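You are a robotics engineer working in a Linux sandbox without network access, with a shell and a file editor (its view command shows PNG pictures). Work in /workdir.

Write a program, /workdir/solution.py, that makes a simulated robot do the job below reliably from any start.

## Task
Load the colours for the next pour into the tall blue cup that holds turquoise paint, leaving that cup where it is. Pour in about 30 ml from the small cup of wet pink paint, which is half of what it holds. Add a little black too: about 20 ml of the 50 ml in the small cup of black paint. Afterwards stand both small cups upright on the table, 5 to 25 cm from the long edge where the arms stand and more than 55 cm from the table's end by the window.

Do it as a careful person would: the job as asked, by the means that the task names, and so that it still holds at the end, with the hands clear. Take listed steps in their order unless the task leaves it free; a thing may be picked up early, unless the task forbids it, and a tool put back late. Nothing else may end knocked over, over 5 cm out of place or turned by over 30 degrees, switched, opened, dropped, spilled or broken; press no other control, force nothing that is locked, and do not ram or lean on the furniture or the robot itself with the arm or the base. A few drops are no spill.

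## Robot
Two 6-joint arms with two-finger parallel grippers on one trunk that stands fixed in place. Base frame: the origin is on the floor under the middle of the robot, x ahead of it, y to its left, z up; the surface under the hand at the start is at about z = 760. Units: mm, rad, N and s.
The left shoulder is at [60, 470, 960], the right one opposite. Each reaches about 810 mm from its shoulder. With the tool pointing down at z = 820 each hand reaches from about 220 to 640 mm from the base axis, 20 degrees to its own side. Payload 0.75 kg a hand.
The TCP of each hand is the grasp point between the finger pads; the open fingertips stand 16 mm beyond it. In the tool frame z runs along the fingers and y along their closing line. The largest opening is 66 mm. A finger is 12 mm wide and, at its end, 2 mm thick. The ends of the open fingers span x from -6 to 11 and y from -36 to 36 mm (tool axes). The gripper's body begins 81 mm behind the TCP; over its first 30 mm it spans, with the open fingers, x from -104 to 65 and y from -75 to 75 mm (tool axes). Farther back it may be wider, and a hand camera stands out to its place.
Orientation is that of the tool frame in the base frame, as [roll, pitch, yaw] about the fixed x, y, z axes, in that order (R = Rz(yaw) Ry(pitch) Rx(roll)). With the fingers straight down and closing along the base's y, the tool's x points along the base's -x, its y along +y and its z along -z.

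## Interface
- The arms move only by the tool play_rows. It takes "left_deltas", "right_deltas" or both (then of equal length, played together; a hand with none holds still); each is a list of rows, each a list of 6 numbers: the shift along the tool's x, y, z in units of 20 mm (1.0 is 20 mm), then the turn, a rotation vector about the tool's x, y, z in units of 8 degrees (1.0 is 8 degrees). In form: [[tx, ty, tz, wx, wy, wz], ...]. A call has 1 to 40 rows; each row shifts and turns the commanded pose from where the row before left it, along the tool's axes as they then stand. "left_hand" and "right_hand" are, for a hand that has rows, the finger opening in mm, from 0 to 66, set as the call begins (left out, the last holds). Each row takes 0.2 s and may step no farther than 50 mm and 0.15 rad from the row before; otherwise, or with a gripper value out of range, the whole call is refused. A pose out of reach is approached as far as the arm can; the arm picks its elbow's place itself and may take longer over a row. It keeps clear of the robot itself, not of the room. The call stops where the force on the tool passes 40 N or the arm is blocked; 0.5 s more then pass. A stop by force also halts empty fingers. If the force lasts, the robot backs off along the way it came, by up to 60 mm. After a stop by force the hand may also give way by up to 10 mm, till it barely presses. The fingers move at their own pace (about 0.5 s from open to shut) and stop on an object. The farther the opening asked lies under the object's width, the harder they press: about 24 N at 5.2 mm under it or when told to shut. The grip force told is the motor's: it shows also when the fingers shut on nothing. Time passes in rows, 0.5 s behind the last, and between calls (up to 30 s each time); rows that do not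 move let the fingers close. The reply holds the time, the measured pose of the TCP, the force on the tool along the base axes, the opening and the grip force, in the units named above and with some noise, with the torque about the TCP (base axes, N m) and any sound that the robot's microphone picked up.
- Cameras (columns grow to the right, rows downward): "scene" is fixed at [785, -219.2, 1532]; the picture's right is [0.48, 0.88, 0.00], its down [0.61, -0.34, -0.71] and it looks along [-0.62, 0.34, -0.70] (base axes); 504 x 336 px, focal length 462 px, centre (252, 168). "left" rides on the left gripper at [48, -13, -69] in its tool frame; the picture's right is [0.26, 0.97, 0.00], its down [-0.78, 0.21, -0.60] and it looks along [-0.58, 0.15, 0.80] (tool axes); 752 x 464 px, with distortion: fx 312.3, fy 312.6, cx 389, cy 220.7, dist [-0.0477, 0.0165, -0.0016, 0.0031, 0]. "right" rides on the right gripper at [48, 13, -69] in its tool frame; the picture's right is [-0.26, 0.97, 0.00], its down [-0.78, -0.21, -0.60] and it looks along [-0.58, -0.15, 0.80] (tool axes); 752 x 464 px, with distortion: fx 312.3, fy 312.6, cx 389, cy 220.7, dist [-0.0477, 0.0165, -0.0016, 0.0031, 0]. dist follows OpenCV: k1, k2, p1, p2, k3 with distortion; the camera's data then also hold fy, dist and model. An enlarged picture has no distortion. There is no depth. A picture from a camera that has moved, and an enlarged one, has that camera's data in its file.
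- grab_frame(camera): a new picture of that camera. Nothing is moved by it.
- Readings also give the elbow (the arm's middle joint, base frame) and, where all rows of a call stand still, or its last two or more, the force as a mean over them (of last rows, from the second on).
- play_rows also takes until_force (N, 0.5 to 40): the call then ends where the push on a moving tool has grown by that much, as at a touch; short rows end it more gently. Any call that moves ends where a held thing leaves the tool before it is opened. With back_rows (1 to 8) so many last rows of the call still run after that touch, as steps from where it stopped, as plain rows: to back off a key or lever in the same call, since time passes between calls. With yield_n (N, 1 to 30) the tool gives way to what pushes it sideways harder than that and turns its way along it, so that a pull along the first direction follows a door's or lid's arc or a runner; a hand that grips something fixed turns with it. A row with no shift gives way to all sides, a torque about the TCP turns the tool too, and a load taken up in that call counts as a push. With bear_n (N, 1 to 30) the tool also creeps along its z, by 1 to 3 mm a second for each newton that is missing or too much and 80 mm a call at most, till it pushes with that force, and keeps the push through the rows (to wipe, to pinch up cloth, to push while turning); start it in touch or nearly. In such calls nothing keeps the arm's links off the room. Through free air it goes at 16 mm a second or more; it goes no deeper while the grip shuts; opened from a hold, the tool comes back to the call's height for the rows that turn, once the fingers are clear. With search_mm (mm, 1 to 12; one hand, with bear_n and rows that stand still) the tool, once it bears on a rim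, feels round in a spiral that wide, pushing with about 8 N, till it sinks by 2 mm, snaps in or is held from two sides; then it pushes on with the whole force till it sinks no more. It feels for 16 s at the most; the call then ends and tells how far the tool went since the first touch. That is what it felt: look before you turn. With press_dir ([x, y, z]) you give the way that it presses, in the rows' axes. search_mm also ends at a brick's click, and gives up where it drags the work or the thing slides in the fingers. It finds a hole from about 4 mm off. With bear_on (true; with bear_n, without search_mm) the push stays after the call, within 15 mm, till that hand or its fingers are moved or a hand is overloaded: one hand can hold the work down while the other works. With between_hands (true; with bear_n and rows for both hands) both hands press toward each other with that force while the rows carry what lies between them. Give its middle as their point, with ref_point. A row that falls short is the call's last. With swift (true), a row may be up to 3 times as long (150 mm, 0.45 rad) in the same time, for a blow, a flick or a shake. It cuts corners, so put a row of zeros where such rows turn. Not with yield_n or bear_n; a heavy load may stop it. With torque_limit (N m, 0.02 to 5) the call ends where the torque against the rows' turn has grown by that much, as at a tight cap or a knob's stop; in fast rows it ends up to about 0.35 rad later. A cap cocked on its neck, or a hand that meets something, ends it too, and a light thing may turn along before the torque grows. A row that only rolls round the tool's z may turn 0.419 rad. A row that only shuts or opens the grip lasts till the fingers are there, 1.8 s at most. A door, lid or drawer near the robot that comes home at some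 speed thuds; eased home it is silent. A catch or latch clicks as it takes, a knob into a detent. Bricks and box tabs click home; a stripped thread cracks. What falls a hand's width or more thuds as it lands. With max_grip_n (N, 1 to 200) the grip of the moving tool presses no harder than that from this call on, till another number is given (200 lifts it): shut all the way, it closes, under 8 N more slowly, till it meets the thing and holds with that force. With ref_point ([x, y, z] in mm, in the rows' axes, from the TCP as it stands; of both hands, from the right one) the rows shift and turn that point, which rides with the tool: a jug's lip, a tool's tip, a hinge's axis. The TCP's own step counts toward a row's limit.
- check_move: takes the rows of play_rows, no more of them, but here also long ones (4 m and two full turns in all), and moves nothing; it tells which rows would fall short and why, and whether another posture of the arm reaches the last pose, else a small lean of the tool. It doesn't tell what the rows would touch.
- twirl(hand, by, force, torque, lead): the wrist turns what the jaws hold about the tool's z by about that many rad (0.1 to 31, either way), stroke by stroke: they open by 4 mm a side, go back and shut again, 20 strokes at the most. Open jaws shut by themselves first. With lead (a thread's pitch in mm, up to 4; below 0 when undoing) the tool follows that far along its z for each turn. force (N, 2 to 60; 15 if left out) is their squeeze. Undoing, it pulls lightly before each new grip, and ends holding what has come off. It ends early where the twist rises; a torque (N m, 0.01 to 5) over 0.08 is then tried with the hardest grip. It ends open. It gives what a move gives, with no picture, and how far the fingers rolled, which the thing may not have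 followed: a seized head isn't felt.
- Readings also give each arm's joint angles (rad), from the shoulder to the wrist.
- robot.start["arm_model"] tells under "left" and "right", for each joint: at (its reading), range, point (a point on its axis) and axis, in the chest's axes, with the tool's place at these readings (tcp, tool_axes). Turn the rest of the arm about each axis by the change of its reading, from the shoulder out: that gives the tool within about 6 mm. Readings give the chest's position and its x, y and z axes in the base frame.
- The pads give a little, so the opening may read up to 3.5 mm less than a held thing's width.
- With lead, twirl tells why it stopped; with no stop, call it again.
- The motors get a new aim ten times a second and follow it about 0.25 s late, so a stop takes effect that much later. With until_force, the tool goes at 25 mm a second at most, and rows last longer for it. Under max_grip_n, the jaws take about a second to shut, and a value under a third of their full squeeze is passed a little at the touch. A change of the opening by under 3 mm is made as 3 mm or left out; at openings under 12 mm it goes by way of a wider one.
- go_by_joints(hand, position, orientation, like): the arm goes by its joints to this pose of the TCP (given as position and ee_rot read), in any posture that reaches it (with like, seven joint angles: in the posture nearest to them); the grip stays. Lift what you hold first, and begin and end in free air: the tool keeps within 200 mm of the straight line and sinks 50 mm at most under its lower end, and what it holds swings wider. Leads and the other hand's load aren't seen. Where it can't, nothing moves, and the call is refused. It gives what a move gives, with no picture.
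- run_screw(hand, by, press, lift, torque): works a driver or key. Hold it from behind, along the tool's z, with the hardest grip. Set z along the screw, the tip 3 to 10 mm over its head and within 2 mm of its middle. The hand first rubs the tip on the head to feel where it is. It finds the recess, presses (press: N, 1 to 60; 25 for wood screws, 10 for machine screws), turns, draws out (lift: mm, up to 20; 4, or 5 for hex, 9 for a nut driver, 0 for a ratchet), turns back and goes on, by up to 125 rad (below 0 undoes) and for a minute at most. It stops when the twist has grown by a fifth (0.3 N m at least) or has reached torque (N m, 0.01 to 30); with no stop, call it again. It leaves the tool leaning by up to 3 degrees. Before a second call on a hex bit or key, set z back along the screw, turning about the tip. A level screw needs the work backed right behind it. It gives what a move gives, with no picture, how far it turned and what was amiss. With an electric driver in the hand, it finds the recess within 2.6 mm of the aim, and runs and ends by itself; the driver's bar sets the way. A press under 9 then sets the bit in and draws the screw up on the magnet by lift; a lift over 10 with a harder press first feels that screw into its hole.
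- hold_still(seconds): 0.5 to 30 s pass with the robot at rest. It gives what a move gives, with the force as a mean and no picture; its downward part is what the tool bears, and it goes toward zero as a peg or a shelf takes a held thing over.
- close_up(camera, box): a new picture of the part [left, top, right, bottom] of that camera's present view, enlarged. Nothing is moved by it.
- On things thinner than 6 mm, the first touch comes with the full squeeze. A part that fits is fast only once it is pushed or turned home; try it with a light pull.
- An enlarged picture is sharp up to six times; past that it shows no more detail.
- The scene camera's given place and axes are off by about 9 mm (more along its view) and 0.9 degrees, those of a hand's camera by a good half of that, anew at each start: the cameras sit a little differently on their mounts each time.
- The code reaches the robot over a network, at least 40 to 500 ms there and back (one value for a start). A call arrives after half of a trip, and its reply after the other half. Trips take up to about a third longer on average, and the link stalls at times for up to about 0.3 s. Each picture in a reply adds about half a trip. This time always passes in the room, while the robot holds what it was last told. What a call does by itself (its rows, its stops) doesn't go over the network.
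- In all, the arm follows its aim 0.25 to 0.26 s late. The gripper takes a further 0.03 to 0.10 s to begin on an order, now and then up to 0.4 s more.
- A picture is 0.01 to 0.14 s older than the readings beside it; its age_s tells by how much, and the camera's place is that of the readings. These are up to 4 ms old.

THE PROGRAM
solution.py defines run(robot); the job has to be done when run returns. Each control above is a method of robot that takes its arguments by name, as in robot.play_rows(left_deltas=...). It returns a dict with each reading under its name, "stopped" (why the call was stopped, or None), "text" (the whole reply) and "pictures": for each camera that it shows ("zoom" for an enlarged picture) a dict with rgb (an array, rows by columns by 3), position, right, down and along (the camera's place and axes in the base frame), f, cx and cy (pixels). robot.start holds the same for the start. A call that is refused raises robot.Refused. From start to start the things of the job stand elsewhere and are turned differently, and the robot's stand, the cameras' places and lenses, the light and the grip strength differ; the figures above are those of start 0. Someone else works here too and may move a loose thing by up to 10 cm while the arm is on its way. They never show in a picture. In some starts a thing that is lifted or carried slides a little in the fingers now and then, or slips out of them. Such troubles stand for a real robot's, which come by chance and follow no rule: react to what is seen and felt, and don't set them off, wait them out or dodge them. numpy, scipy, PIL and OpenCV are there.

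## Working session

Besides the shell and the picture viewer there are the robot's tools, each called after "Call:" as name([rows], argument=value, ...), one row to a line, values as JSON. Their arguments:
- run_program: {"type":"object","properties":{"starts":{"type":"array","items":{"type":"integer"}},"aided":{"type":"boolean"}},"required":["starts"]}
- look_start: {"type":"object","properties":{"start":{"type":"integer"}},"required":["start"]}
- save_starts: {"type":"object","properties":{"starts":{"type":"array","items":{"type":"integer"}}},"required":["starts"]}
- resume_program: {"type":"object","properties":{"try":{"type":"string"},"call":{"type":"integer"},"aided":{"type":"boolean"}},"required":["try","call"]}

Start 0 reads:
clock: 0.0
left_position: [338.1, 343.8, 1120.9]
left_ee_rot: [3.136, -0.009, -3.141]
left_ft_force: [0.2, -0.2, -0.3]
left_wrist_torque: [-0.02, 0.0, 0.04]
left_width: 65.9
left_gripper_force: 0.0
left_joint angles: [0.426, -0.155, 0.0, 1.541, 0.0, 1.766, 0.426]
left_elbow: [71.1, 465.1, 1265.8]
right_position: [284.8, -55.0, 1075.8]
right_ee_rot: [-3.131, -0.005, -3.14]
right_ft_force: [-0.6, -0.3, 0.3]
right_wrist_torque: [0.02, -0.03, -0.02]
right_width: 65.9
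right_gripper_force: 0.0
right_joint angles: [1.073, 0.445, 0.0, 0.89, 0.0, 1.819, 1.072]
right_elbow: [146.9, -309.1, 1205.1]
chest position: [0.0, -0.2, 960.0]
chest axes: [[1.0, 0.0, 0.0], [0.0, 1.0, 0.0], [0.0, 0.0, 1.0]]
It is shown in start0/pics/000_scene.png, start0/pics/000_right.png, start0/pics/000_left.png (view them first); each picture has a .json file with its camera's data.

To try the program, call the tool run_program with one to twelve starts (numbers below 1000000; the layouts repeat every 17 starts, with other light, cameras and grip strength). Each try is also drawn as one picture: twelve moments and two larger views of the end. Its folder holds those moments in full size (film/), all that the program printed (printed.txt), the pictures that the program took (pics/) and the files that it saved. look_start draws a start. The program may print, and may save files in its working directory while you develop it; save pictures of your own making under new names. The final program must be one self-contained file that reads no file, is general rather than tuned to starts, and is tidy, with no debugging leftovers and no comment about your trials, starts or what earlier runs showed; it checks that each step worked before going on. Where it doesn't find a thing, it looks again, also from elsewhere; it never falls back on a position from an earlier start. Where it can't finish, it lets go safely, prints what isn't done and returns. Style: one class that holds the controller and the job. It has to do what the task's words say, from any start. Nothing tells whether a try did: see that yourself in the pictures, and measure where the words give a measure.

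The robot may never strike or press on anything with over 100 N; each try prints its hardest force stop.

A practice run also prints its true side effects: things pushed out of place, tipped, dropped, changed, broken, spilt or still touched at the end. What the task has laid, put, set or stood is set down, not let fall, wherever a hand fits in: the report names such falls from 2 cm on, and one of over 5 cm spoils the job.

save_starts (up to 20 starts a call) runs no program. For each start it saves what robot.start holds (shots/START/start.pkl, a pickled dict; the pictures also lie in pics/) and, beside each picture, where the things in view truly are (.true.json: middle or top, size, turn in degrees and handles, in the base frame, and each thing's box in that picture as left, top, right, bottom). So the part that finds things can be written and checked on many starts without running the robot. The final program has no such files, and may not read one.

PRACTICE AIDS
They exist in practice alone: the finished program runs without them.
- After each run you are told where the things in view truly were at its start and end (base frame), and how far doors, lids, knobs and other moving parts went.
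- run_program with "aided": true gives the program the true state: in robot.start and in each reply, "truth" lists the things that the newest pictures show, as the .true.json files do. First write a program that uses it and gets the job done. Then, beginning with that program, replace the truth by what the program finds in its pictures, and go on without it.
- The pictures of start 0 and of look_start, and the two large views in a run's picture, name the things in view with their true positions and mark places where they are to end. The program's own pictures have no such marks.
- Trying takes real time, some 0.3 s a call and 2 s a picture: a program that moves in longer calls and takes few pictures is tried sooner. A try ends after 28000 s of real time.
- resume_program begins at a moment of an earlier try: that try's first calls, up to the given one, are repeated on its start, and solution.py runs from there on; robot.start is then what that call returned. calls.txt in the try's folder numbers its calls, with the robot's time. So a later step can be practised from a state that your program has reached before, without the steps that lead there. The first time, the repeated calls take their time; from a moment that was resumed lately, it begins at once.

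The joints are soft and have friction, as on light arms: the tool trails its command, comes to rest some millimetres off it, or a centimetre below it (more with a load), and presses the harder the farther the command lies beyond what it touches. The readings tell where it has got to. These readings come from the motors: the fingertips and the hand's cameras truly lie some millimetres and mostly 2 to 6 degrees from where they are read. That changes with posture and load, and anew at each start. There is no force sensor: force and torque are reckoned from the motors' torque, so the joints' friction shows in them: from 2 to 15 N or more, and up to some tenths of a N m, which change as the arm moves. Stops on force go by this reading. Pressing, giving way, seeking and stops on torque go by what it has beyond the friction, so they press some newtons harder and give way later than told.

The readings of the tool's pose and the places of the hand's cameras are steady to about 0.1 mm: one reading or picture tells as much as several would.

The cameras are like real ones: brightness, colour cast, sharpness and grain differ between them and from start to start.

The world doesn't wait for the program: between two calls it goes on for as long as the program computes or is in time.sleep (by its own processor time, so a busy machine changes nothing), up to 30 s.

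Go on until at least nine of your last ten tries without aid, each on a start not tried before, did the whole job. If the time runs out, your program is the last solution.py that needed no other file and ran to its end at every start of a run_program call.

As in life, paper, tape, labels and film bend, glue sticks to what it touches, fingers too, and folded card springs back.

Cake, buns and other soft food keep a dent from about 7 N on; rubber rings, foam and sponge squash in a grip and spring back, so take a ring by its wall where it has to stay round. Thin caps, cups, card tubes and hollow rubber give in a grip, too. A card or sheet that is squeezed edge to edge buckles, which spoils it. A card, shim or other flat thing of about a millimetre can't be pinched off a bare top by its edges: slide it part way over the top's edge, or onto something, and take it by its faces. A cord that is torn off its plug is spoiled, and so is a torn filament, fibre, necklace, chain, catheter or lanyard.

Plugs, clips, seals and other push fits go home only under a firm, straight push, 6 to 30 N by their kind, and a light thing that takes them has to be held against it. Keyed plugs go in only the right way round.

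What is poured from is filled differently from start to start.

```bash
cd /workdir; ls -laR . | head -50; cat start0/pics/*.json; nproc; python3 -c "import numpy, scipy, cv2, sys; print(numpy.__version__, scipy.__version__, cv2.__version__, sys.version)"
```

```text
.:
total 16
drwxr-xr-x  4 agent agent 4096 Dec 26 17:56 .
drwxr-xr-x 22 root  root  4096 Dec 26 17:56 ..
drwxr-xr-x  2 agent agent 4096 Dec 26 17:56 pics
drwxr-xr-x  3 agent agent 4096 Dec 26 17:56 start0

./pics:
total 8
drwxr-xr-x 2 agent agent 4096 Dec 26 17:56 .
drwxr-xr-x 4 agent agent 4096 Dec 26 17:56 ..

./start0:
total 12
drwxr-xr-x 3 agent agent 4096 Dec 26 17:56 .
drwxr-xr-x 4 agent agent 4096 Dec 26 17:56 ..
drwxr-xr-x 2 agent agent 4096 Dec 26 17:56 pics

./start0/pics:
total 1156
drwxr-xr-x 2 agent agent   4096 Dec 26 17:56 .
drwxr-xr-x 3 agent agent   4096 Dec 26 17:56 ..
-rw-r--r-- 1 agent agent    275 Jan  1  1970 000_left.json
-rw-r--r-- 1 agent agent 396556 Jan  1  1970 000_left.png
-rw-r--r-- 1 agent agent    272 Jan  1  1970 000_right.json
-rw-r--r-- 1 agent agent 498403 Jan  1  1970 000_right.png
-rw-r--r-- 1 agent agent    196 Jan  1  1970 000_scene.json
-rw-r--r-- 1 agent agent 265724 Jan  1  1970 000_scene.png
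{"position": [291.3, 330.9, 1190.4], "right": [-0.2574, 0.9663, 0.0065], "down": [0.7799, 0.2037, 0.5918], "along": [0.5705, 0.1574, -0.8061], "f": 312.3, "cx": 389.0, "cy": 220.7, "fy": 312.6, "dist": [-0.0477, 0.0165, -0.0016, 0.0031, 0], "model": "radial", "age_s": 0.095}{"position": [237.7, -40.8, 1145.4], "right": [0.2539, 0.9672, -0.0113], "down": [0.779, -0.1976, 0.595], "along": [0.5733, -0.16, -0.8036], "f": 312.3, "cx": 389.0, "cy": 220.7, "fy": 312.6, "dist": [-0.0477, 0.0165, -0.0016, 0.0031, 0], "model": "radial", "age_s": 0.11}{"position": [785.0, -219.2, 1532.0], "right": [0.4837, 0.8752, 0.0], "down": [0.6149, -0.3398, -0.7116], "along": [-0.6229, 0.3442, -0.7026], "f": 461.6, "cx": 252.0, "cy": 168.0, "age_s": 0.099}2
2.3.5 1.16.1 4.12.0 3.13.15 (main, Aug  5 2026, 12:25:43) [GCC 15.3.0]
```

View /workdir/start0/pics/000_scene.png

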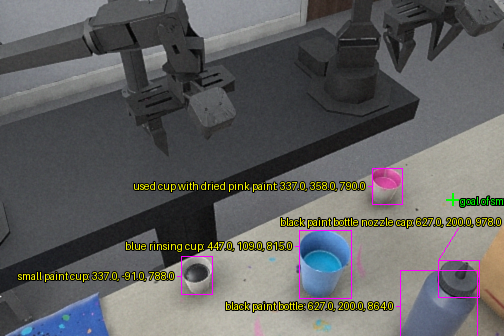

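View /workdir/start0/pics/000_right.png

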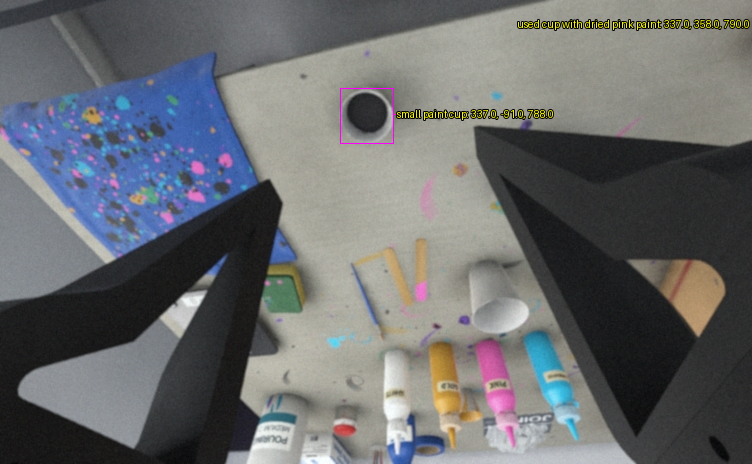

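View /workdir/start0/pics/000_left.png

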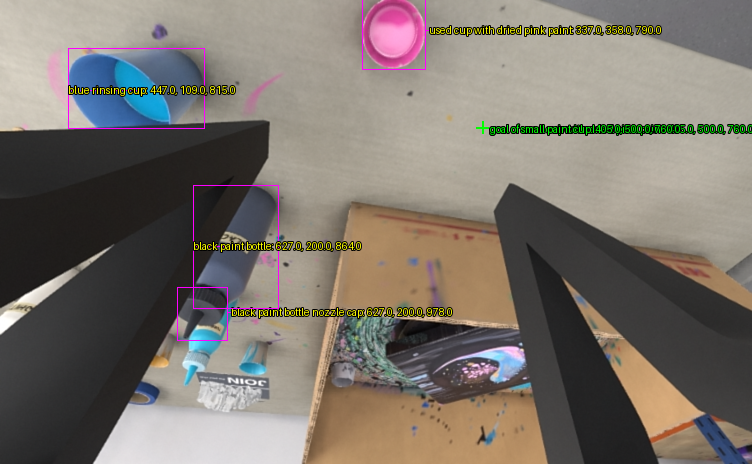

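Call:
save_starts(starts=[0,1,2,3,4,5,6,7,8,9,10,11,12,13,14,15,16])

```text
shots/0: start.pkl, pics/000_scene.true.json, pics/000_right.true.json, pics/000_left.true.json
shots/1: start.pkl, pics/000_scene.true.json, pics/000_right.true.json, pics/000_left.true.json
shots/2: start.pkl, pics/000_scene.true.json, pics/000_right.true.json, pics/000_left.true.json
shots/3: start.pkl, pics/000_scene.true.json, pics/000_right.true.json, pics/000_left.true.json
shots/4: start.pkl, pics/000_scene.true.json, pics/000_right.true.json, pics/000_left.true.json
shots/5: start.pkl, pics/000_scene.true.json, pics/000_right.true.json, pics/000_left.true.json
shots/6: start.pkl, pics/000_scene.true.json, pics/000_right.true.json, pics/000_left.true.json
shots/7: start.pkl, pics/000_scene.true.json, pics/000_right.true.json, pics/000_left.true.json
shots/8: start.pkl, pics/000_scene.true.json, pics/000_right.true.json, pics/000_left.true.json
shots/9: start.pkl, pics/000_scene.true.json, pics/000_right.true.json, pics/000_left.true.json
shots/10: start.pkl, pics/000_scene.true.json, pics/000_right.true.json, pics/000_left.true.json
shots/11: start.pkl, pics/000_scene.true.json, pics/000_right.true.json, pics/000_left.true.json
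shots/12: start.pkl, pics/000_scene.true.json, pics/000_right.true.json, pics/000_left.true.json
shots/13: start.pkl, pics/000_scene.true.json, pics/000_right.true.json, pics/000_left.true.json
shots/14: start.pkl, pics/000_scene.true.json, pics/000_right.true.json, pics/000_left.true.json
shots/15: start.pkl, pics/000_scene.true.json, pics/000_right.true.json, pics/000_left.true.json
shots/16: start.pkl, pics/000_scene.true.json, pics/000_right.true.json, pics/000_left.true.json
```

Call:
look_start(start=1)

```text
clock: 0.0
left_position: [308.1, 175.3, 1105.6]
left_ee_rot: [3.133, -0.007, 3.14]
left_ft_force: [0.4, 0.1, -0.7]
left_wrist_torque: [-0.05, -0.05, 0.0]
left_width: 66.0
left_gripper_force: 0.1
left_joint angles: [0.871, 0.11, 0.0, 1.281, 0.0, 1.761, 0.869]
left_elbow: [119.0, 398.9, 1251.8]
right_position: [279.6, -77.0, 1076.1]
right_ee_rot: [-3.133, -0.004, -3.141]
right_ft_force: [0.1, -0.7, -0.7]
right_wrist_torque: [-0.02, -0.01, 0.0]
right_width: 66.0
right_gripper_force: 0.1
right_joint angles: [1.061, 0.344, 0.0, 1.047, 0.0, 1.761, 1.061]
right_elbow: [137.1, -332.9, 1221.9]
chest position: [0.0, 0.0, 960.0]
chest axes: [[1.0, -0.0002, 0.0], [0.0002, 1.0, 0.0], [0.0, 0.0, 1.0]]
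pictures: runs/002_start1/pics/000_scene.png, runs/002_start1/pics/000_right.png, runs/002_start1/pics/000_left.png
```

```bash
cd /workdir; ls -R shots/0 runs; for f in shots/0/pics/*.true.json; do echo $f; cat $f; echo; done; python3 -c "
import pickle
s=pickle.load(open('shots/0/start.pkl','rb'))
for k,v in s.items():
    if k=='pictures':
        for c,p in v.items(): print(c,{a:(b if a!='rgb' else b.shape) for a,b in p.items()})
    else: print(k,repr(v))
"
```

```text
runs:
002_start1

runs/002_start1:
pics

runs/002_start1/pics:
000_left.json
000_left.png
000_right.json
000_right.png
000_scene.json
000_scene.png

shots/0:
pics
start.pkl

shots/0/pics:
000_left.json
000_left.png
000_left.true.json
000_right.json
000_right.png
000_right.true.json
000_scene.json
000_scene.png
000_scene.true.json
shots/0/pics/000_left.true.json
{"time_s": 0.0, "things": [{"name": "used cup with dried pink paint", "centre": [337.0, 358.0, 790.0], "size": [63.0, 61.0, 61.0], "yaw": -115.0, "tilt": 0, "foot_top_z": [760.0, 821.0], "box": [362, -3, 425, 69]}, {"name": "blue rinsing cup", "centre": [447.0, 109.0, 815.0], "size": [89.0, 87.0, 110.0], "yaw": 21.0, "tilt": 0, "foot_top_z": [760.0, 870.0], "box": [68, 48, 204, 128]}, {"name": "table front edge", "top": [405.0, 500.0, 760.0], "size": [1240.0, 250.0], "yaw": -90.0}, {"name": "small paint cup", "centre": [337.0, -91.0, 788.0], "size": [57.0, 56.0, 56.0], "yaw": -13.0, "tilt": 0, "foot_top_z": [760.0, 816.0]}, {"name": "black paint bottle nozzle cap", "centre": [627.0, 200.0, 978.0], "size": [51.0, 51.0, 46.0], "yaw": -105.0, "tilt": 0, "foot_top_z": [955.0, 1001.0], "box": [177, 287, 227, 340]}, {"name": "black paint bottle", "centre": [627.0, 200.0, 864.0], "size": [75.0, 75.0, 208.0], "yaw": -105.0, "tilt": 0, "foot_top_z": [760.0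, 968.0], "box": [193, 185, 278, 308]}]}
shots/0/pics/000_right.true.json
{"time_s": 0.0, "things": [{"name": "used cup with dried pink paint", "centre": [337.0, 358.0, 790.0], "size": [63.0, 61.0, 61.0], "yaw": -115.0, "tilt": 0, "foot_top_z": [760.0, 821.0], "box": [762, -9, 807, 53]}, {"name": "blue rinsing cup", "centre": [447.0, 109.0, 815.0], "size": [89.0, 87.0, 110.0], "yaw": 21.0, "tilt": 0, "foot_top_z": [760.0, 870.0]}, {"name": "table front edge", "top": [405.0, 500.0, 760.0], "size": [1240.0, 250.0], "yaw": -90.0}, {"name": "small paint cup", "centre": [337.0, -91.0, 788.0], "size": [57.0, 56.0, 56.0], "yaw": -13.0, "tilt": 0, "foot_top_z": [760.0, 816.0], "box": [340, 88, 393, 143]}, {"name": "black paint bottle nozzle cap", "centre": [627.0, 200.0, 978.0], "size": [51.0, 51.0, 46.0], "yaw": -105.0, "tilt": 0, "foot_top_z": [955.0, 1001.0]}, {"name": "black paint bottle", "centre": [627.0, 200.0, 864.0], "size": [75.0, 75.0, 208.0], "yaw": -105.0, "tilt": 0, "foot_top_z": [760.0, 968.0]}]}
shots/0/pics/000_scene.true.json
{"time_s": 0.0, "things": [{"name": "used cup with dried pink paint", "centre": [337.0, 358.0, 790.0], "size": [63.0, 61.0, 61.0], "yaw": -115.0, "tilt": 0, "foot_top_z": [760.0, 821.0], "box": [372, 168, 402, 204]}, {"name": "blue rinsing cup", "centre": [447.0, 109.0, 815.0], "size": [89.0, 87.0, 110.0], "yaw": 21.0, "tilt": 0, "foot_top_z": [760.0, 870.0], "box": [299, 230, 351, 298]}, {"name": "table front edge", "top": [405.0, 500.0, 760.0], "size": [1240.0, 250.0], "yaw": -90.0}, {"name": "small paint cup", "centre": [337.0, -91.0, 788.0], "size": [57.0, 56.0, 56.0], "yaw": -13.0, "tilt": 0, "foot_top_z": [760.0, 816.0], "box": [181, 256, 212, 294]}, {"name": "black paint bottle nozzle cap", "centre": [627.0, 200.0, 978.0], "size": [51.0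, 51.0, 46.0], "yaw": -105.0, "tilt": 0, "foot_top_z": [955.0, 1001.0], "box": [438, 260, 479, 297]}, {"name": "black paint bottle", "centre": [627.0, 200.0, 864.0], "size": [75.0, 75.0, 208.0], "yaw": -105.0, "tilt": 0, "foot_top_z": [760.0, 968.0], "box": [400, 270, 477, 336]}]}
stopped None
text 'clock: 0.0\nleft_position: [338.1, 343.8, 1120.9]\nleft_ee_rot: [3.136, -0.009, -3.141]\nleft_ft_force: [0.2, -0.2, -0.3]\nleft_wrist_torque: [-0.02, 0.0, 0.04]\nleft_width: 65.9\nleft_gripper_force: 0.0\nleft_joint angles: [0.426, -0.155, 0.0, 1.541, 0.0, 1.766, 0.426]\nleft_elbow: [71.1, 465.1, 1265.8]\nright_position: [284.8, -55.0, 1075.8]\nright_ee_rot: [-3.131, -0.005, -3.14]\nright_ft_force: [-0.6, -0.3, 0.3]\nright_wrist_torque: [0.02, -0.03, -0.02]\nright_width: 65.9\nright_gripper_force: 0.0\nright_joint angles: [1.073, 0.445, 0.0, 0.89, 0.0, 1.819, 1.072]\nright_elbow: [146.9, -309.1, 1205.1]\nchest position: [0.0, -0.2, 960.0]\nchest axes: [[1.0, 0.0, 0.0], [0.0, 1.0, 0.0], [0.0, 0.0, 1.0]]'
clock 0.0
left_position [338.1, 343.8, 1120.9]
left_ee_rot [3.136, -0.009, -3.141]
left_ft_force [0.2, -0.2, -0.3]
left_wrist_torque [-0.02, 0.0, 0.04]
left_width 65.9
left_gripper_force 0.0
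left_joint angles [0.426, -0.155, 0.0, 1.541, 0.0, 1.766, 0.426]
left_elbow [71.1, 465.1, 1265.8]
right_position [284.8, -55.0, 1075.8]
right_ee_rot [-3.131, -0.005, -3.14]
right_ft_force [-0.6, -0.3, 0.3]
right_wrist_torque [0.02, -0.03, -0.02]
right_width 65.9
right_gripper_force 0.0
right_joint angles [1.073, 0.445, 0.0, 0.89, 0.0, 1.819, 1.072]
right_elbow [146.9, -309.1, 1205.1]
chest position [0.0, -0.2, 960.0]
chest axes [[1.0, 0.0, 0.0], [0.0, 1.0, 0.0], [0.0, 0.0, 1.0]]
scene {'position': array([ 785. , -219.2, 1532. ]), 'right': array([0.4837, 0.8752, 0.    ]), 'down': array([ 0.6149, -0.3398, -0.7116]), 'along': array([-0.6229,  0.3442, -0.7026]), 'f': 461.6, 'cx': 252.0, 'cy': 168.0, 'age_s': 0.099, 'rgb': (336, 504, 3)}
right {'position': array([ 237.7,  -40.8, 1145.4]), 'right': array([ 0.2539,  0.9672, -0.0113]), 'down': array([ 0.779 , -0.1976,  0.595 ]), 'along': array([ 0.5733, -0.16  , -0.8036]), 'f': 312.3, 'cx': 389.0, 'cy': 220.7, 'fy': 312.6, 'dist': array([-0.0477,  0.0165, -0.0016,  0.0031,  0.    ]), 'model': 'radial', 'age_s': 0.11, 'rgb': (464, 752, 3)}
left {'position': array([ 291.3,  330.9, 1190.4]), 'right': array([-0.2574,  0.9663,  0.0065]), 'down': array([0.7799, 0.2037, 0.5918]), 'along': array([ 0.5705,  0.1574, -0.8061]), 'f': 312.3, 'cx': 389.0, 'cy': 220.7, 'fy': 312.6, 'dist': array([-0.0477,  0.0165, -0.0016,  0.0031,  0.    ]), 'model': 'radial', 'age_s': 0.095, 'rgb': (464, 752, 3)}
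arm_model {'left': {'at': [0.42621, -0.15481, 0.0, 1.54095, -0.00035, 1.76592, 0.42569], 'range': [[-3.05433, 3.05433], [-1.81514, 1.22173], [0.0, 0.0], [0.03491, 3.10669], [-3.05433, 3.05433], [-1.8326, 2.19911], [-3.05433, 3.05433]], 'point': [[60.0, 470.0, -48.0], [60.0, 470.0, 0.0], [60.0, 470.0, 0.0], [71.5, 464.8, 305.6], [250.5, 383.5, 342.3], [340.0, 342.9, 360.7], [339.0, 343.4, 256.0]], 'axis': [[0.0, 0.0, -1.0], [0.4133, 0.9106, 0.0], [0.0, 0.0, 0.0], [0.4133, 0.9106, 0.0], [-0.8951, 0.4063, -0.1837], [0.4133, 0.9106, 0.0003], [0.0094, -0.0046, 0.9999]], 'slides': [False, False, False, False, False, False, False], 'tcp': [338.2, 343.8, 161.0], 'tool_axes': [[-1.0, -0.0003, 0.0086], [-0.0003, 1.0, 0.0046], [-0.0086, 0.0046, -1.0]]}, 'right': {'at': [1.07408, 0.44436, 0.0, 0.89029, 0.0007, 1.81933, 1.0725], 'range': [[-3.05433, 3.05433], [-1.81514, 1.22173], [0.0, 0.0], [0.03491, 3.10669], [-3.05433, 3.05433], [-1.8326, 2.19911], [-3.05433, 3.05433]], 'point': [[60.0, -470.0, -48.1], [60.0, -470.0, 0.0], [60.0, -470.0, 0.0], [147.1, -309.3, 245.3], [239.7, -138.4, 292.0], [286.1, -52.9, 315.4], [285.4, -54.0, 210.7]], 'axis': [[0.0, 0.0, 1.0], [-0.8792, 0.4765, 0.0], [0.0, 0.0, 0.0], [-0.8792, 0.4765, 0.0], [0.4633, 0.8548, 0.2338], [-0.8792, 0.4764, 0.0007], [-0.0066, -0.0107, -0.9999]], 'slides': [False, False, False, False, False, False, False], 'tcp': [284.8, -55.0, 115.7], 'tool_axes': [[-1.0, -0.001, 0.0058], [-0.001, 0.9999, -0.0107], [-0.0058, -0.0107, -0.9999]]}}
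```

```bash
cd /workdir; mkdir -p tmp; cat > tmp/mont.py <<'E'
import pickle,cv2,numpy as np
ims=[]
for i in range(17):
    s=pickle.load(open(f'shots/{i}/start.pkl','rb'))
    im=np.array(s['pictures']['scene']['rgb'])[...,::-1].copy()
    cv2.putText(im,str(i),(5,25),0,0.9,(0,255,255),2)
    ims.append(im)
ims.append(ims[0]*0)
for k in range(2):
    r=[np.hstack(ims[k*9+j*3:k*9+j*3+3]) for j in range(3)]
    cv2.imwrite(f'tmp/scenes{k}.png',np.vstack(r))
E
python3 tmp/mont.py
```

```text
(no output)
```

View /workdir/tmp/scenes0.png

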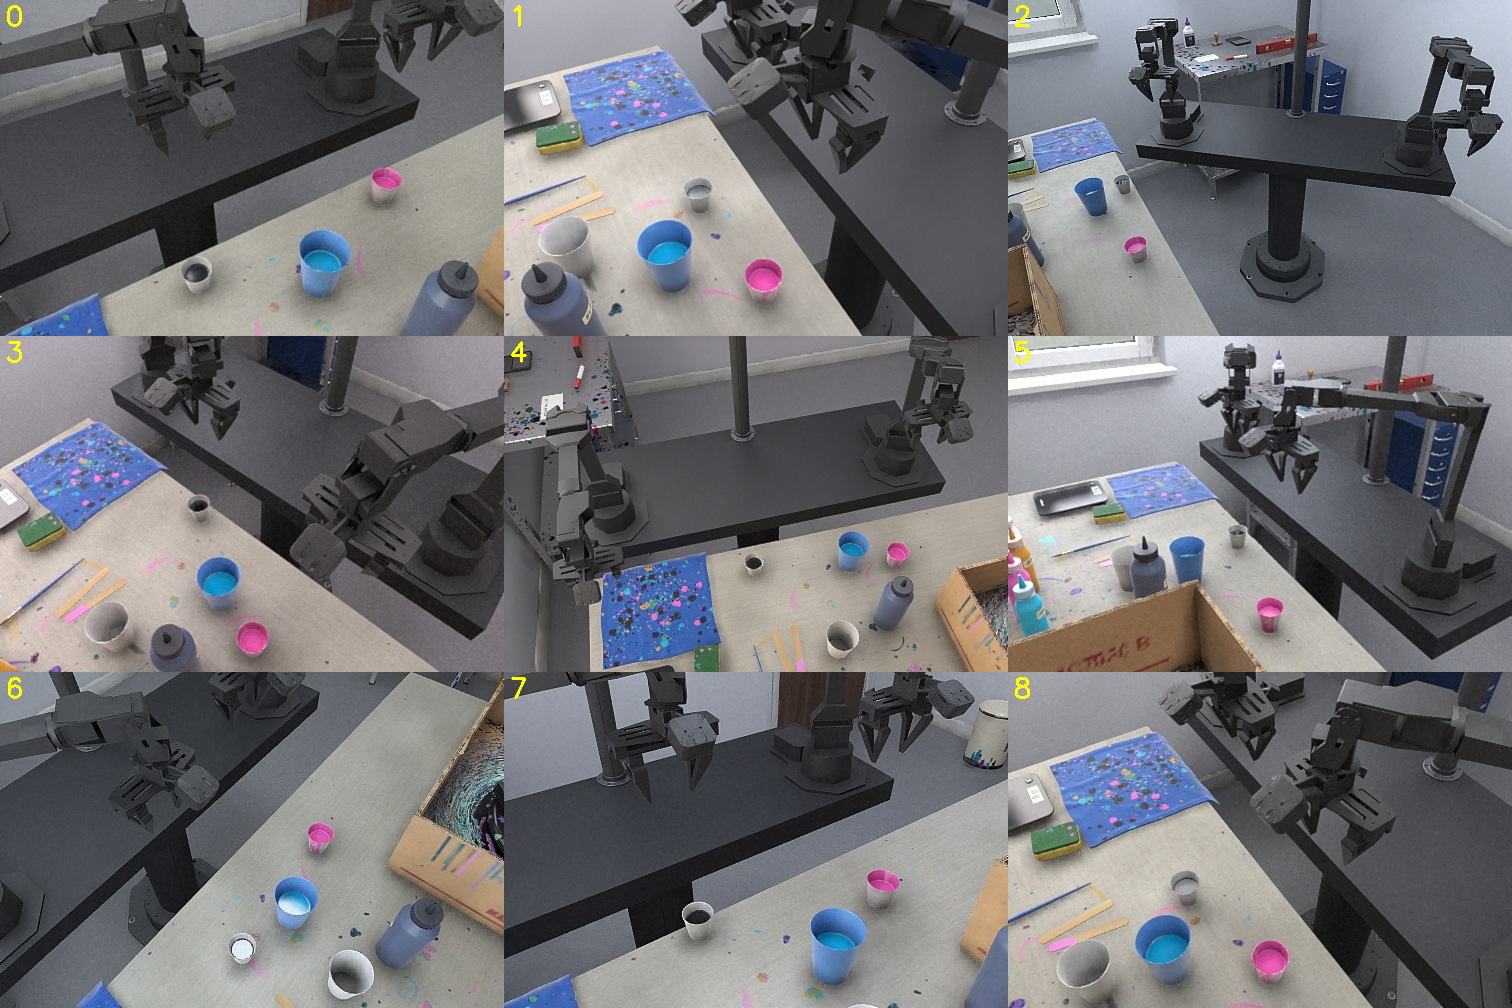

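View /workdir/tmp/scenes1.png

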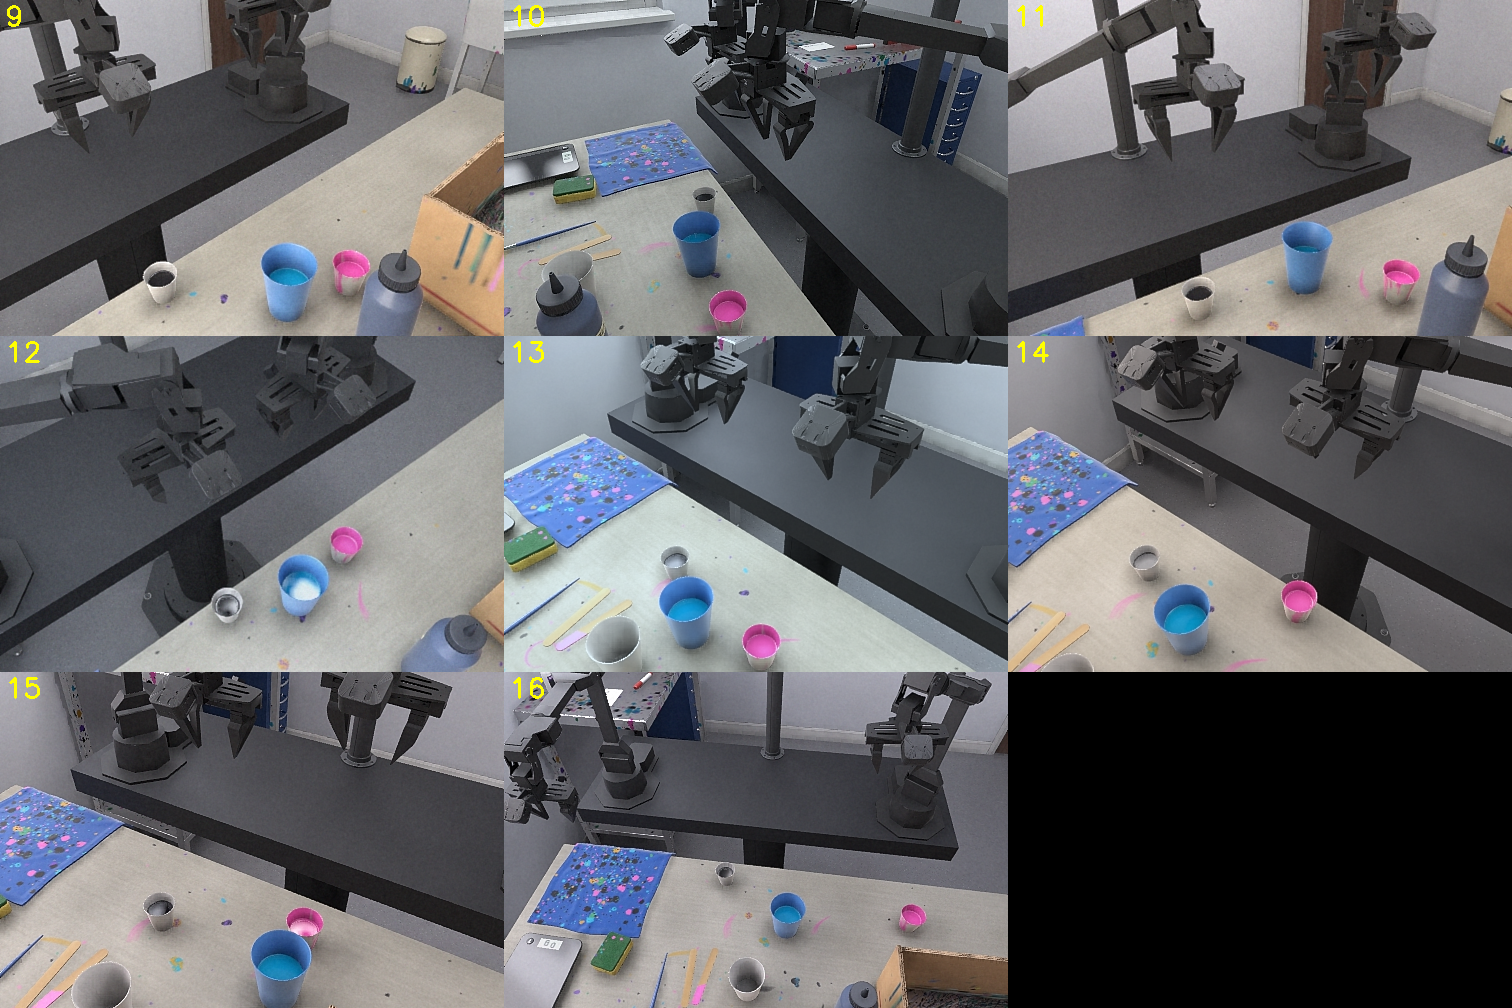

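```bash
cd /workdir; cat > tmp/tr.py <<'E'
import pickle,json,numpy as np
for i in range(17):
    s=pickle.load(open(f'shots/{i}/start.pkl','rb'))
    T={}
    for c in ['scene','left','right']:
        for t in json.load(open(f'shots/{i}/pics/000_{c}.true.json'))['things']:
            T[t['name']]=t
    print(i,'L',s['left_position'],'R',s['right_position'],s['chest position'],s['pictures']['scene']['position'],s['pictures']['scene']['f'])
    for n,t in T.items():
        if 'nozzle' in n: continue
        print('    ',n[:22].ljust(22),t.get('centre',t.get('top')),t['size'],t['yaw'])
E
python3 tmp/tr.py
```

```text
0 L [338.1, 343.8, 1120.9] R [284.8, -55.0, 1075.8] [0.0, -0.2, 960.0] [ 785.  -219.2 1532. ] 461.6
     used cup with dried pi [337.0, 358.0, 790.0] [63.0, 61.0, 61.0] -115.0
     blue rinsing cup       [447.0, 109.0, 815.0] [89.0, 87.0, 110.0] 21.0
     table front edge       [405.0, 500.0, 760.0] [1240.0, 250.0] -90.0
     small paint cup        [337.0, -91.0, 788.0] [57.0, 56.0, 56.0] -13.0
     black paint bottle     [627.0, 200.0, 864.0] [75.0, 75.0, 208.0] -105.0
1 L [308.1, 175.3, 1105.6] R [279.6, -77.0, 1076.1] [0.0, 0.0, 960.0] [ 568.4  499.2 1482.3] 461.6
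     used cup with dried pi [377.0, 145.0, 790.0] [63.0, 61.0, 61.0] 150.0
     blue rinsing cup       [505.0, 43.0, 815.0] [89.0, 87.0, 110.0] -48.0
     table front edge       [405.0, 400.0, 760.0] [1240.0, 250.0] -90.0
     small paint cup        [399.0, -89.0, 788.0] [57.0, 56.0, 56.0] 147.0
2 L [396.3, 469.6, 1096.8] R [272.8, -401.5, 1102.6] [-0.2, 0.0, 960.0] [1219.7  131.4 1618.8] 349.9
     used cup with dried pi [643.0, -363.0, 790.0] [63.0, 61.0, 61.0] -55.0
     blue rinsing cup       [484.0, -600.0, 815.0] [89.0, 87.0, 110.0] -153.0
     table front edge       [781.0, -286.0, 760.0] [1240.0, 250.0] -135.0
     small paint cup        [373.0, -559.0, 788.0] [57.0, 56.0, 56.0] 155.0
3 L [377.3, 350.3, 1102.6] R [289.3, -23.1, 1074.6] [0.0, -0.0, 959.9] [ 669.   441.9 1583.8] 383.0
     used cup with dried pi [480.0, 265.0, 790.0] [63.0, 61.0, 61.0] 0.0
     blue rinsing cup       [444.0, 142.0, 815.0] [89.0, 87.0, 110.0] -54.0
     table front edge       [405.0, 500.0, 760.0] [1240.0, 250.0] -90.0
     small paint cup        [312.0, -60.0, 788.0] [57.0, 56.0, 56.0] 130.0
     black paint bottle     [609.0, 200.0, 864.0] [75.0, 75.0, 208.0] -105.0
4 L [296.0, 370.7, 1194.3] R [395.5, -470.8, 1036.5] [-0.1, -0.0, 960.1] [ 980.4 -203.3 2022. ] 461.6
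     used cup with dried pi [381.0, 348.0, 790.0] [63.0, 61.0, 61.0] 18.0
     blue rinsing cup       [353.0, 210.0, 815.0] [89.0, 87.0, 110.0] -86.0
     table front edge       [355.0, 550.0, 760.0] [1240.0, 250.0] -90.0
     small paint cup        [308.0, -79.0, 788.0] [57.0, 56.0, 56.0] -151.0Traceback (most recent call last):
  File "/workdir/tmp/tr.py", line 11, in <module>
    print('    ',n[:22].ljust(22),t.get('centre',t.get('top')),t['size'],t['yaw'])
                                                               ~^^^^^^^^
KeyError: 'size'
```

```bash
cd /workdir; sed -i "s/,t\['size'\],t\['yaw'\])/,t.get('size'),t.get('yaw'), t if 'size' not in t else '')/" tmp/tr.py; python3 tmp/tr.py
```

```text
0 L [338.1, 343.8, 1120.9] R [284.8, -55.0, 1075.8] [0.0, -0.2, 960.0] [ 785.  -219.2 1532. ] 461.6
     used cup with dried pi [337.0, 358.0, 790.0] [63.0, 61.0, 61.0] -115.0 
     blue rinsing cup       [447.0, 109.0, 815.0] [89.0, 87.0, 110.0] 21.0 
     table front edge       [405.0, 500.0, 760.0] [1240.0, 250.0] -90.0 
     small paint cup        [337.0, -91.0, 788.0] [57.0, 56.0, 56.0] -13.0 
     black paint bottle     [627.0, 200.0, 864.0] [75.0, 75.0, 208.0] -105.0 
1 L [308.1, 175.3, 1105.6] R [279.6, -77.0, 1076.1] [0.0, 0.0, 960.0] [ 568.4  499.2 1482.3] 461.6
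     used cup with dried pi [377.0, 145.0, 790.0] [63.0, 61.0, 61.0] 150.0 
     blue rinsing cup       [505.0, 43.0, 815.0] [89.0, 87.0, 110.0] -48.0 
     table front edge       [405.0, 400.0, 760.0] [1240.0, 250.0] -90.0 
     small paint cup        [399.0, -89.0, 788.0] [57.0, 56.0, 56.0] 147.0 
2 L [396.3, 469.6, 1096.8] R [272.8, -401.5, 1102.6] [-0.2, 0.0, 960.0] [1219.7  131.4 1618.8] 349.9
     used cup with dried pi [643.0, -363.0, 790.0] [63.0, 61.0, 61.0] -55.0 
     blue rinsing cup       [484.0, -600.0, 815.0] [89.0, 87.0, 110.0] -153.0 
     table front edge       [781.0, -286.0, 760.0] [1240.0, 250.0] -135.0 
     small paint cup        [373.0, -559.0, 788.0] [57.0, 56.0, 56.0] 155.0 
3 L [377.3, 350.3, 1102.6] R [289.3, -23.1, 1074.6] [0.0, -0.0, 959.9] [ 669.   441.9 1583.8] 383.0
     used cup with dried pi [480.0, 265.0, 790.0] [63.0, 61.0, 61.0] 0.0 
     blue rinsing cup       [444.0, 142.0, 815.0] [89.0, 87.0, 110.0] -54.0 
     table front edge       [405.0, 500.0, 760.0] [1240.0, 250.0] -90.0 
     small paint cup        [312.0, -60.0, 788.0] [57.0, 56.0, 56.0] 130.0 
     black paint bottle     [609.0, 200.0, 864.0] [75.0, 75.0, 208.0] -105.0 
4 L [296.0, 370.7, 1194.3] R [395.5, -470.8, 1036.5] [-0.1, -0.0, 960.1] [ 980.4 -203.3 2022. ] 461.6
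     used cup with dried pi [381.0, 348.0, 790.0] [63.0, 61.0, 61.0] 18.0 
     blue rinsing cup       [353.0, 210.0, 815.0] [89.0, 87.0, 110.0] -86.0 
     table front edge       [355.0, 550.0, 760.0] [1240.0, 250.0] -90.0 
     small paint cup        [308.0, -79.0, 788.0] [57.0, 56.0, 56.0] -151.0 
     microfibre cloth       [351.0, -381.0, 762.0] None None {'name': 'microfibre cloth', 'centre': [351.0, -381.0, 762.0], 'corners': [[506.0, -543.0, 763.0], [508.0, -220.0, 765.0], [195.0, -212.0, 740.0], [196.0, -535.0, 737.0]], 'top_z': 766.0, 'own_corners': [[195.0, -212.0, 740.0], [196.0, -535.0, 737.0], [506.0, -543.0, 763.0], [508.0, -220.0, 765.0]], 'lies_open': 1.0, 'box': [290, -30, 667, 173]}
     kitchen scale tare but [564.0, -495.0, 779.0] None None {'name': 'kitchen scale tare button', 'centre': [564.0, -495.0, 779.0], 'handles': [[564.0, -495.0, 781.0]], 'moves': 'slides', 'axis': [0.0, 0.0, -1.0], 'now': -0.0, 'shut_open': [0.0, 2.0], 'box': [395, 205, 409, 217]}
     kitchen scale          [650.0, -440.0, 769.0] [170.0, 220.0, 18.0] -90.0 
     sponge                 [564.0, -268.0, 776.0] None None {'name': 'sponge', 'centre': [564.0, -268.0, 776.0], 'corners': [[613.0, -247.0, 763.0], [525.0, -231.0, 763.0], [514.0, -290.0, 777.0], [603.0, -306.0, 789.0]], 'top_z': 792.0, 'box': [550, 193, 565, 215]}
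     black paint bottle     [551.0, 250.0, 864.0] [75.0, 75.0, 208.0] -105.0 
5 L [327.8, 260.3, 1077.2] R [285.7, -51.0, 1075.7] [0.0, 0.0, 960.0] [ 841.4 1001.8 1540.4] 461.6
     used cup with dried pi [418.0, 341.0, 790.0] [63.0, 61.0, 61.0] 66.0 
     blue rinsing cup       [514.0, 98.0, 815.0] [89.0, 87.0, 110.0] 29.0 
     table front edge       [405.0, 500.0, 760.0] [1240.0, 250.0] -90.0 
     small paint cup        [331.0, 18.0, 788.0] [57.0, 56.0, 56.0] -178.0 
     black paint bottle     [643.0, 200.0, 864.0] [75.0, 75.0, 208.0] -105.0 
6 L [276.5, 88.8, 1113.6] R [312.8, -166.6, 1076.7] [-0.0, 0.1, 960.0] [ 676.2 -388.2 1592.7] 394.6
     used cup with dried pi [473.0, 148.0, 790.0] [63.0, 61.0, 61.0] -67.0 
     blue rinsing cup       [532.0, -52.0, 815.0] [89.0, 87.0, 110.0] -164.0 
     table front edge       [455.0, 350.0, 760.0] [1240.0, 250.0] -90.0 
     small paint cup        [500.0, -189.0, 788.0] [57.0, 56.0, 56.0] -162.0 
7 L [370.1, 318.5, 1077.0] R [284.9, -55.1, 1075.0] [0.0, 0.1, 960.0] [ 837.8 -266.8 1431.8] 461.6
     used cup with dried pi [425.0, 310.0, 790.0] [63.0, 61.0, 61.0] -137.0 
     blue rinsing cup       [500.0, 118.0, 815.0] [89.0, 87.0, 110.0] -133.0 
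     table front edge       [405.0, 500.0, 760.0] [1240.0, 250.0] -90.0 
     small paint cup        [301.0, -34.0, 788.0] [57.0, 56.0, 56.0] 169.0 
     black paint bottle     [700.0, 280.0, 864.0] [75.0, 75.0, 208.0] -105.0 
8 L [301.8, 185.3, 1076.7] R [286.6, -44.7, 1074.8] [-0.0, -0.1, 960.1] [ 601.9  475.9 1533.8] 461.6
     used cup with dried pi [384.0, 176.0, 790.0] [63.0, 61.0, 61.0] 46.0 
     blue rinsing cup       [527.0, 77.0, 815.0] [89.0, 87.0, 110.0] -64.0 
     table front edge       [405.0, 500.0, 760.0] [1240.0, 250.0] -90.0 
     small paint cup        [436.0, -44.0, 788.0] [57.0, 56.0, 56.0] 169.0 
9 L [298.1, 192.3, 1127.5] R [276.0, -89.6, 1075.3] [-0.0, -0.1, 959.9] [ 829.6 -308.6 1429.4] 461.6
     used cup with dried pi [528.0, 178.0, 790.0] [63.0, 61.0, 61.0] -95.0 
     blue rinsing cup       [487.0, 65.0, 815.0] [89.0, 87.0, 110.0] 150.0 
     table front edge       [405.0, 400.0, 760.0] [1240.0, 250.0] -90.0 
     small paint cup        [325.0, -79.0, 788.0] [57.0, 56.0, 56.0] 6.0 
10 L [316.4, 160.0, 1076.3] R [286.4, -46.2, 1075.4] [-0.1, 0.1, 959.9] [ 583.7  610.1 1369.3] 389.8
     used cup with dried pi [427.0, 215.0, 790.0] [63.0, 61.0, 61.0] -156.0 
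     blue rinsing cup       [420.0, 60.0, 815.0] [89.0, 87.0, 110.0] 134.0 
     table front edge       [405.0, 500.0, 760.0] [1240.0, 250.0] -90.0 
     small paint cup        [346.0, -97.0, 788.0] [57.0, 56.0, 56.0] -3.0 
     black paint bottle     [650.0, 200.0, 864.0] [75.0, 75.0, 208.0] -105.0 
11 L [318.6, 271.4, 1112.5] R [289.7, -16.7, 1074.4] [0.1, 0.0, 959.9] [ 852.4 -237.5 1372.8] 451.7
     used cup with dried pi [453.0, 290.0, 790.0] [63.0, 61.0, 61.0] 85.0 
     blue rinsing cup       [340.0, 165.0, 815.0] [89.0, 87.0, 110.0] 66.0 
     table front edge       [355.0, 550.0, 760.0] [1240.0, 250.0] -90.0 
     small paint cup        [307.0, -33.0, 788.0] [57.0, 56.0, 56.0] -123.0 
     black paint bottle     [581.0, 250.0, 864.0] [75.0, 75.0, 208.0] -105.0 
     white mixing cup       [600.0, 90.0, 808.0] [83.0, 81.0, 95.0] -90.0 
     wooden stir stick      [590.0, -60.0, 761.0] [150.0, 18.0, 2.0] 5.0 
12 L [272.9, 98.2, 1075.6] R [270.8, -103.6, 1076.5] [-0.0, 0.1, 960.0] [ 624.9 -254.3 1572.9] 444.3
     used cup with dried pi [399.0, 149.0, 790.0] [63.0, 61.0, 61.0] 48.0 
     blue rinsing cup       [422.0, 10.0, 815.0] [89.0, 87.0, 110.0] 134.0 
     table front edge       [455.0, 400.0, 760.0] [1240.0, 250.0] -90.0 
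     small paint cup        [359.0, -113.0, 788.0] [57.0, 56.0, 56.0] -151.0 
     black paint bottle     [655.0, 100.0, 864.0] [75.0, 75.0, 208.0] -105.0 
13 L [298.0, 191.9, 1096.9] R [271.4, -101.9, 1075.8] [0.2, -0.0, 960.0] [ 748.2  379.1 1472. ] 438.6
     used cup with dried pi [439.0, 157.0, 790.0] [63.0, 61.0, 61.0] -42.0 
     blue rinsing cup       [481.0, 31.0, 815.0] [89.0, 87.0, 110.0] -19.0 
     table front edge       [355.0, 450.0, 760.0] [1240.0, 250.0] -90.0 
     small paint cup        [403.0, -89.0, 788.0] [57.0, 56.0, 56.0] 140.0 
     white mixing cup       [600.0, -10.0, 808.0] [83.0, 81.0, 95.0] -90.0 
     wooden stir stick      [580.0, -120.0, 761.0] [150.0, 18.0, 2.0] -8.0 
14 L [281.3, 71.6, 1075.2] R [305.4, -179.5, 1076.2] [0.1, -0.1, 959.9] [ 741.9  263.9 1540.1] 461.6
     used cup with dried pi [361.0, 80.0, 790.0] [63.0, 61.0, 61.0] -134.0 
     blue rinsing cup       [517.0, -45.0, 815.0] [89.0, 87.0, 110.0] 155.0 
     small paint cup        [461.0, -201.0, 788.0] [57.0, 56.0, 56.0] 112.0 
15 L [261.1, 127.9, 1127.4] R [269.9, -106.7, 1076.3] [0.1, 0.1, 960.0] [ 813.8  250.  1438.1] 461.6
     used cup with dried pi [326.0, 87.0, 790.0] [63.0, 61.0, 61.0] -77.0 
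     blue rinsing cup       [438.0, 94.0, 815.0] [89.0, 87.0, 110.0] -177.0 
     table front edge       [355.0, 350.0, 760.0] [1240.0, 250.0] -90.0 
     small paint cup        [410.0, -159.0, 788.0] [57.0, 56.0, 56.0] -49.0 
     white mixing cup       [600.0, -110.0, 808.0] [83.0, 81.0, 95.0] -90.0 
16 L [288.9, 303.1, 1190.7] R [396.1, -469.4, 1037.0] [-0.1, 0.0, 959.9] [ 966.6  110.1 1695.3] 380.2
     used cup with dried pi [416.0, 448.0, 790.0] [63.0, 61.0, 61.0] -46.0 
     blue rinsing cup       [472.0, 117.0, 815.0] [89.0, 87.0, 110.0] -103.0 
     table front edge       [405.0, 500.0, 760.0] [1240.0, 250.0] -90.0 
     small paint cup        [340.0, -74.0, 788.0] [57.0, 56.0, 56.0] 70.0 
     microfibre cloth       [401.0, -431.0, 762.0] None None {'name': 'microfibre cloth', 'centre': [401.0, -431.0, 762.0], 'corners': [[556.0, -593.0, 763.0], [558.0, -270.0, 765.0], [245.0, -262.0, 740.0], [246.0, -585.0, 737.0]], 'top_z': 766.0, 'own_corners': [[245.0, -262.0, 740.0], [246.0, -585.0, 737.0], [556.0, -593.0, 763.0], [558.0, -270.0, 765.0]], 'lies_open': 1.0, 'box': [235, -30, 604, 219]}
     kitchen scale tare but [614.0, -545.0, 779.0] None None {'name': 'kitchen scale tare button', 'centre': [614.0, -545.0, 779.0], 'handles': [[614.0, -545.0, 781.0]], 'moves': 'slides', 'axis': [0.0, 0.0, -1.0], 'now': -0.0, 'shut_open': [0.0, 2.0], 'box': [371, 245, 385, 255]}
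     sponge                 [614.0, -318.0, 776.0] None None {'name': 'sponge', 'centre': [614.0, -318.0, 776.0], 'corners': [[663.0, -297.0, 763.0], [575.0, -281.0, 763.0], [564.0, -340.0, 777.0], [653.0, -356.0, 789.0]], 'top_z': 792.0}
     kitchen scale          [700.0, -490.0, 769.0] [170.0, 220.0, 18.0] -90.0 
```

```bash
cd /workdir; cat > tmp/mont2.py <<'E'
import pickle,cv2,numpy as np
for cam in ['left','right']:
    ims=[]
    for i in range(17):
        s=pickle.load(open(f'shots/{i}/start.pkl','rb'))
        im=np.array(s['pictures'][cam]['rgb'])[...,::-1].copy()
        im=cv2.resize(im,(470,290),interpolation=cv2.INTER_AREA)
        cv2.putText(im,str(i),(5,25),0,0.9,(0,255,255),2)
        ims.append(im)
    ims+= [ims[0]*0]*3
    cv2.imwrite(f'tmp/{cam}s.png',np.vstack([np.hstack(ims[j*4:j*4+4]) for j in range(5)]))
E
python3 tmp/mont2.py
```

```text
(no output)
```

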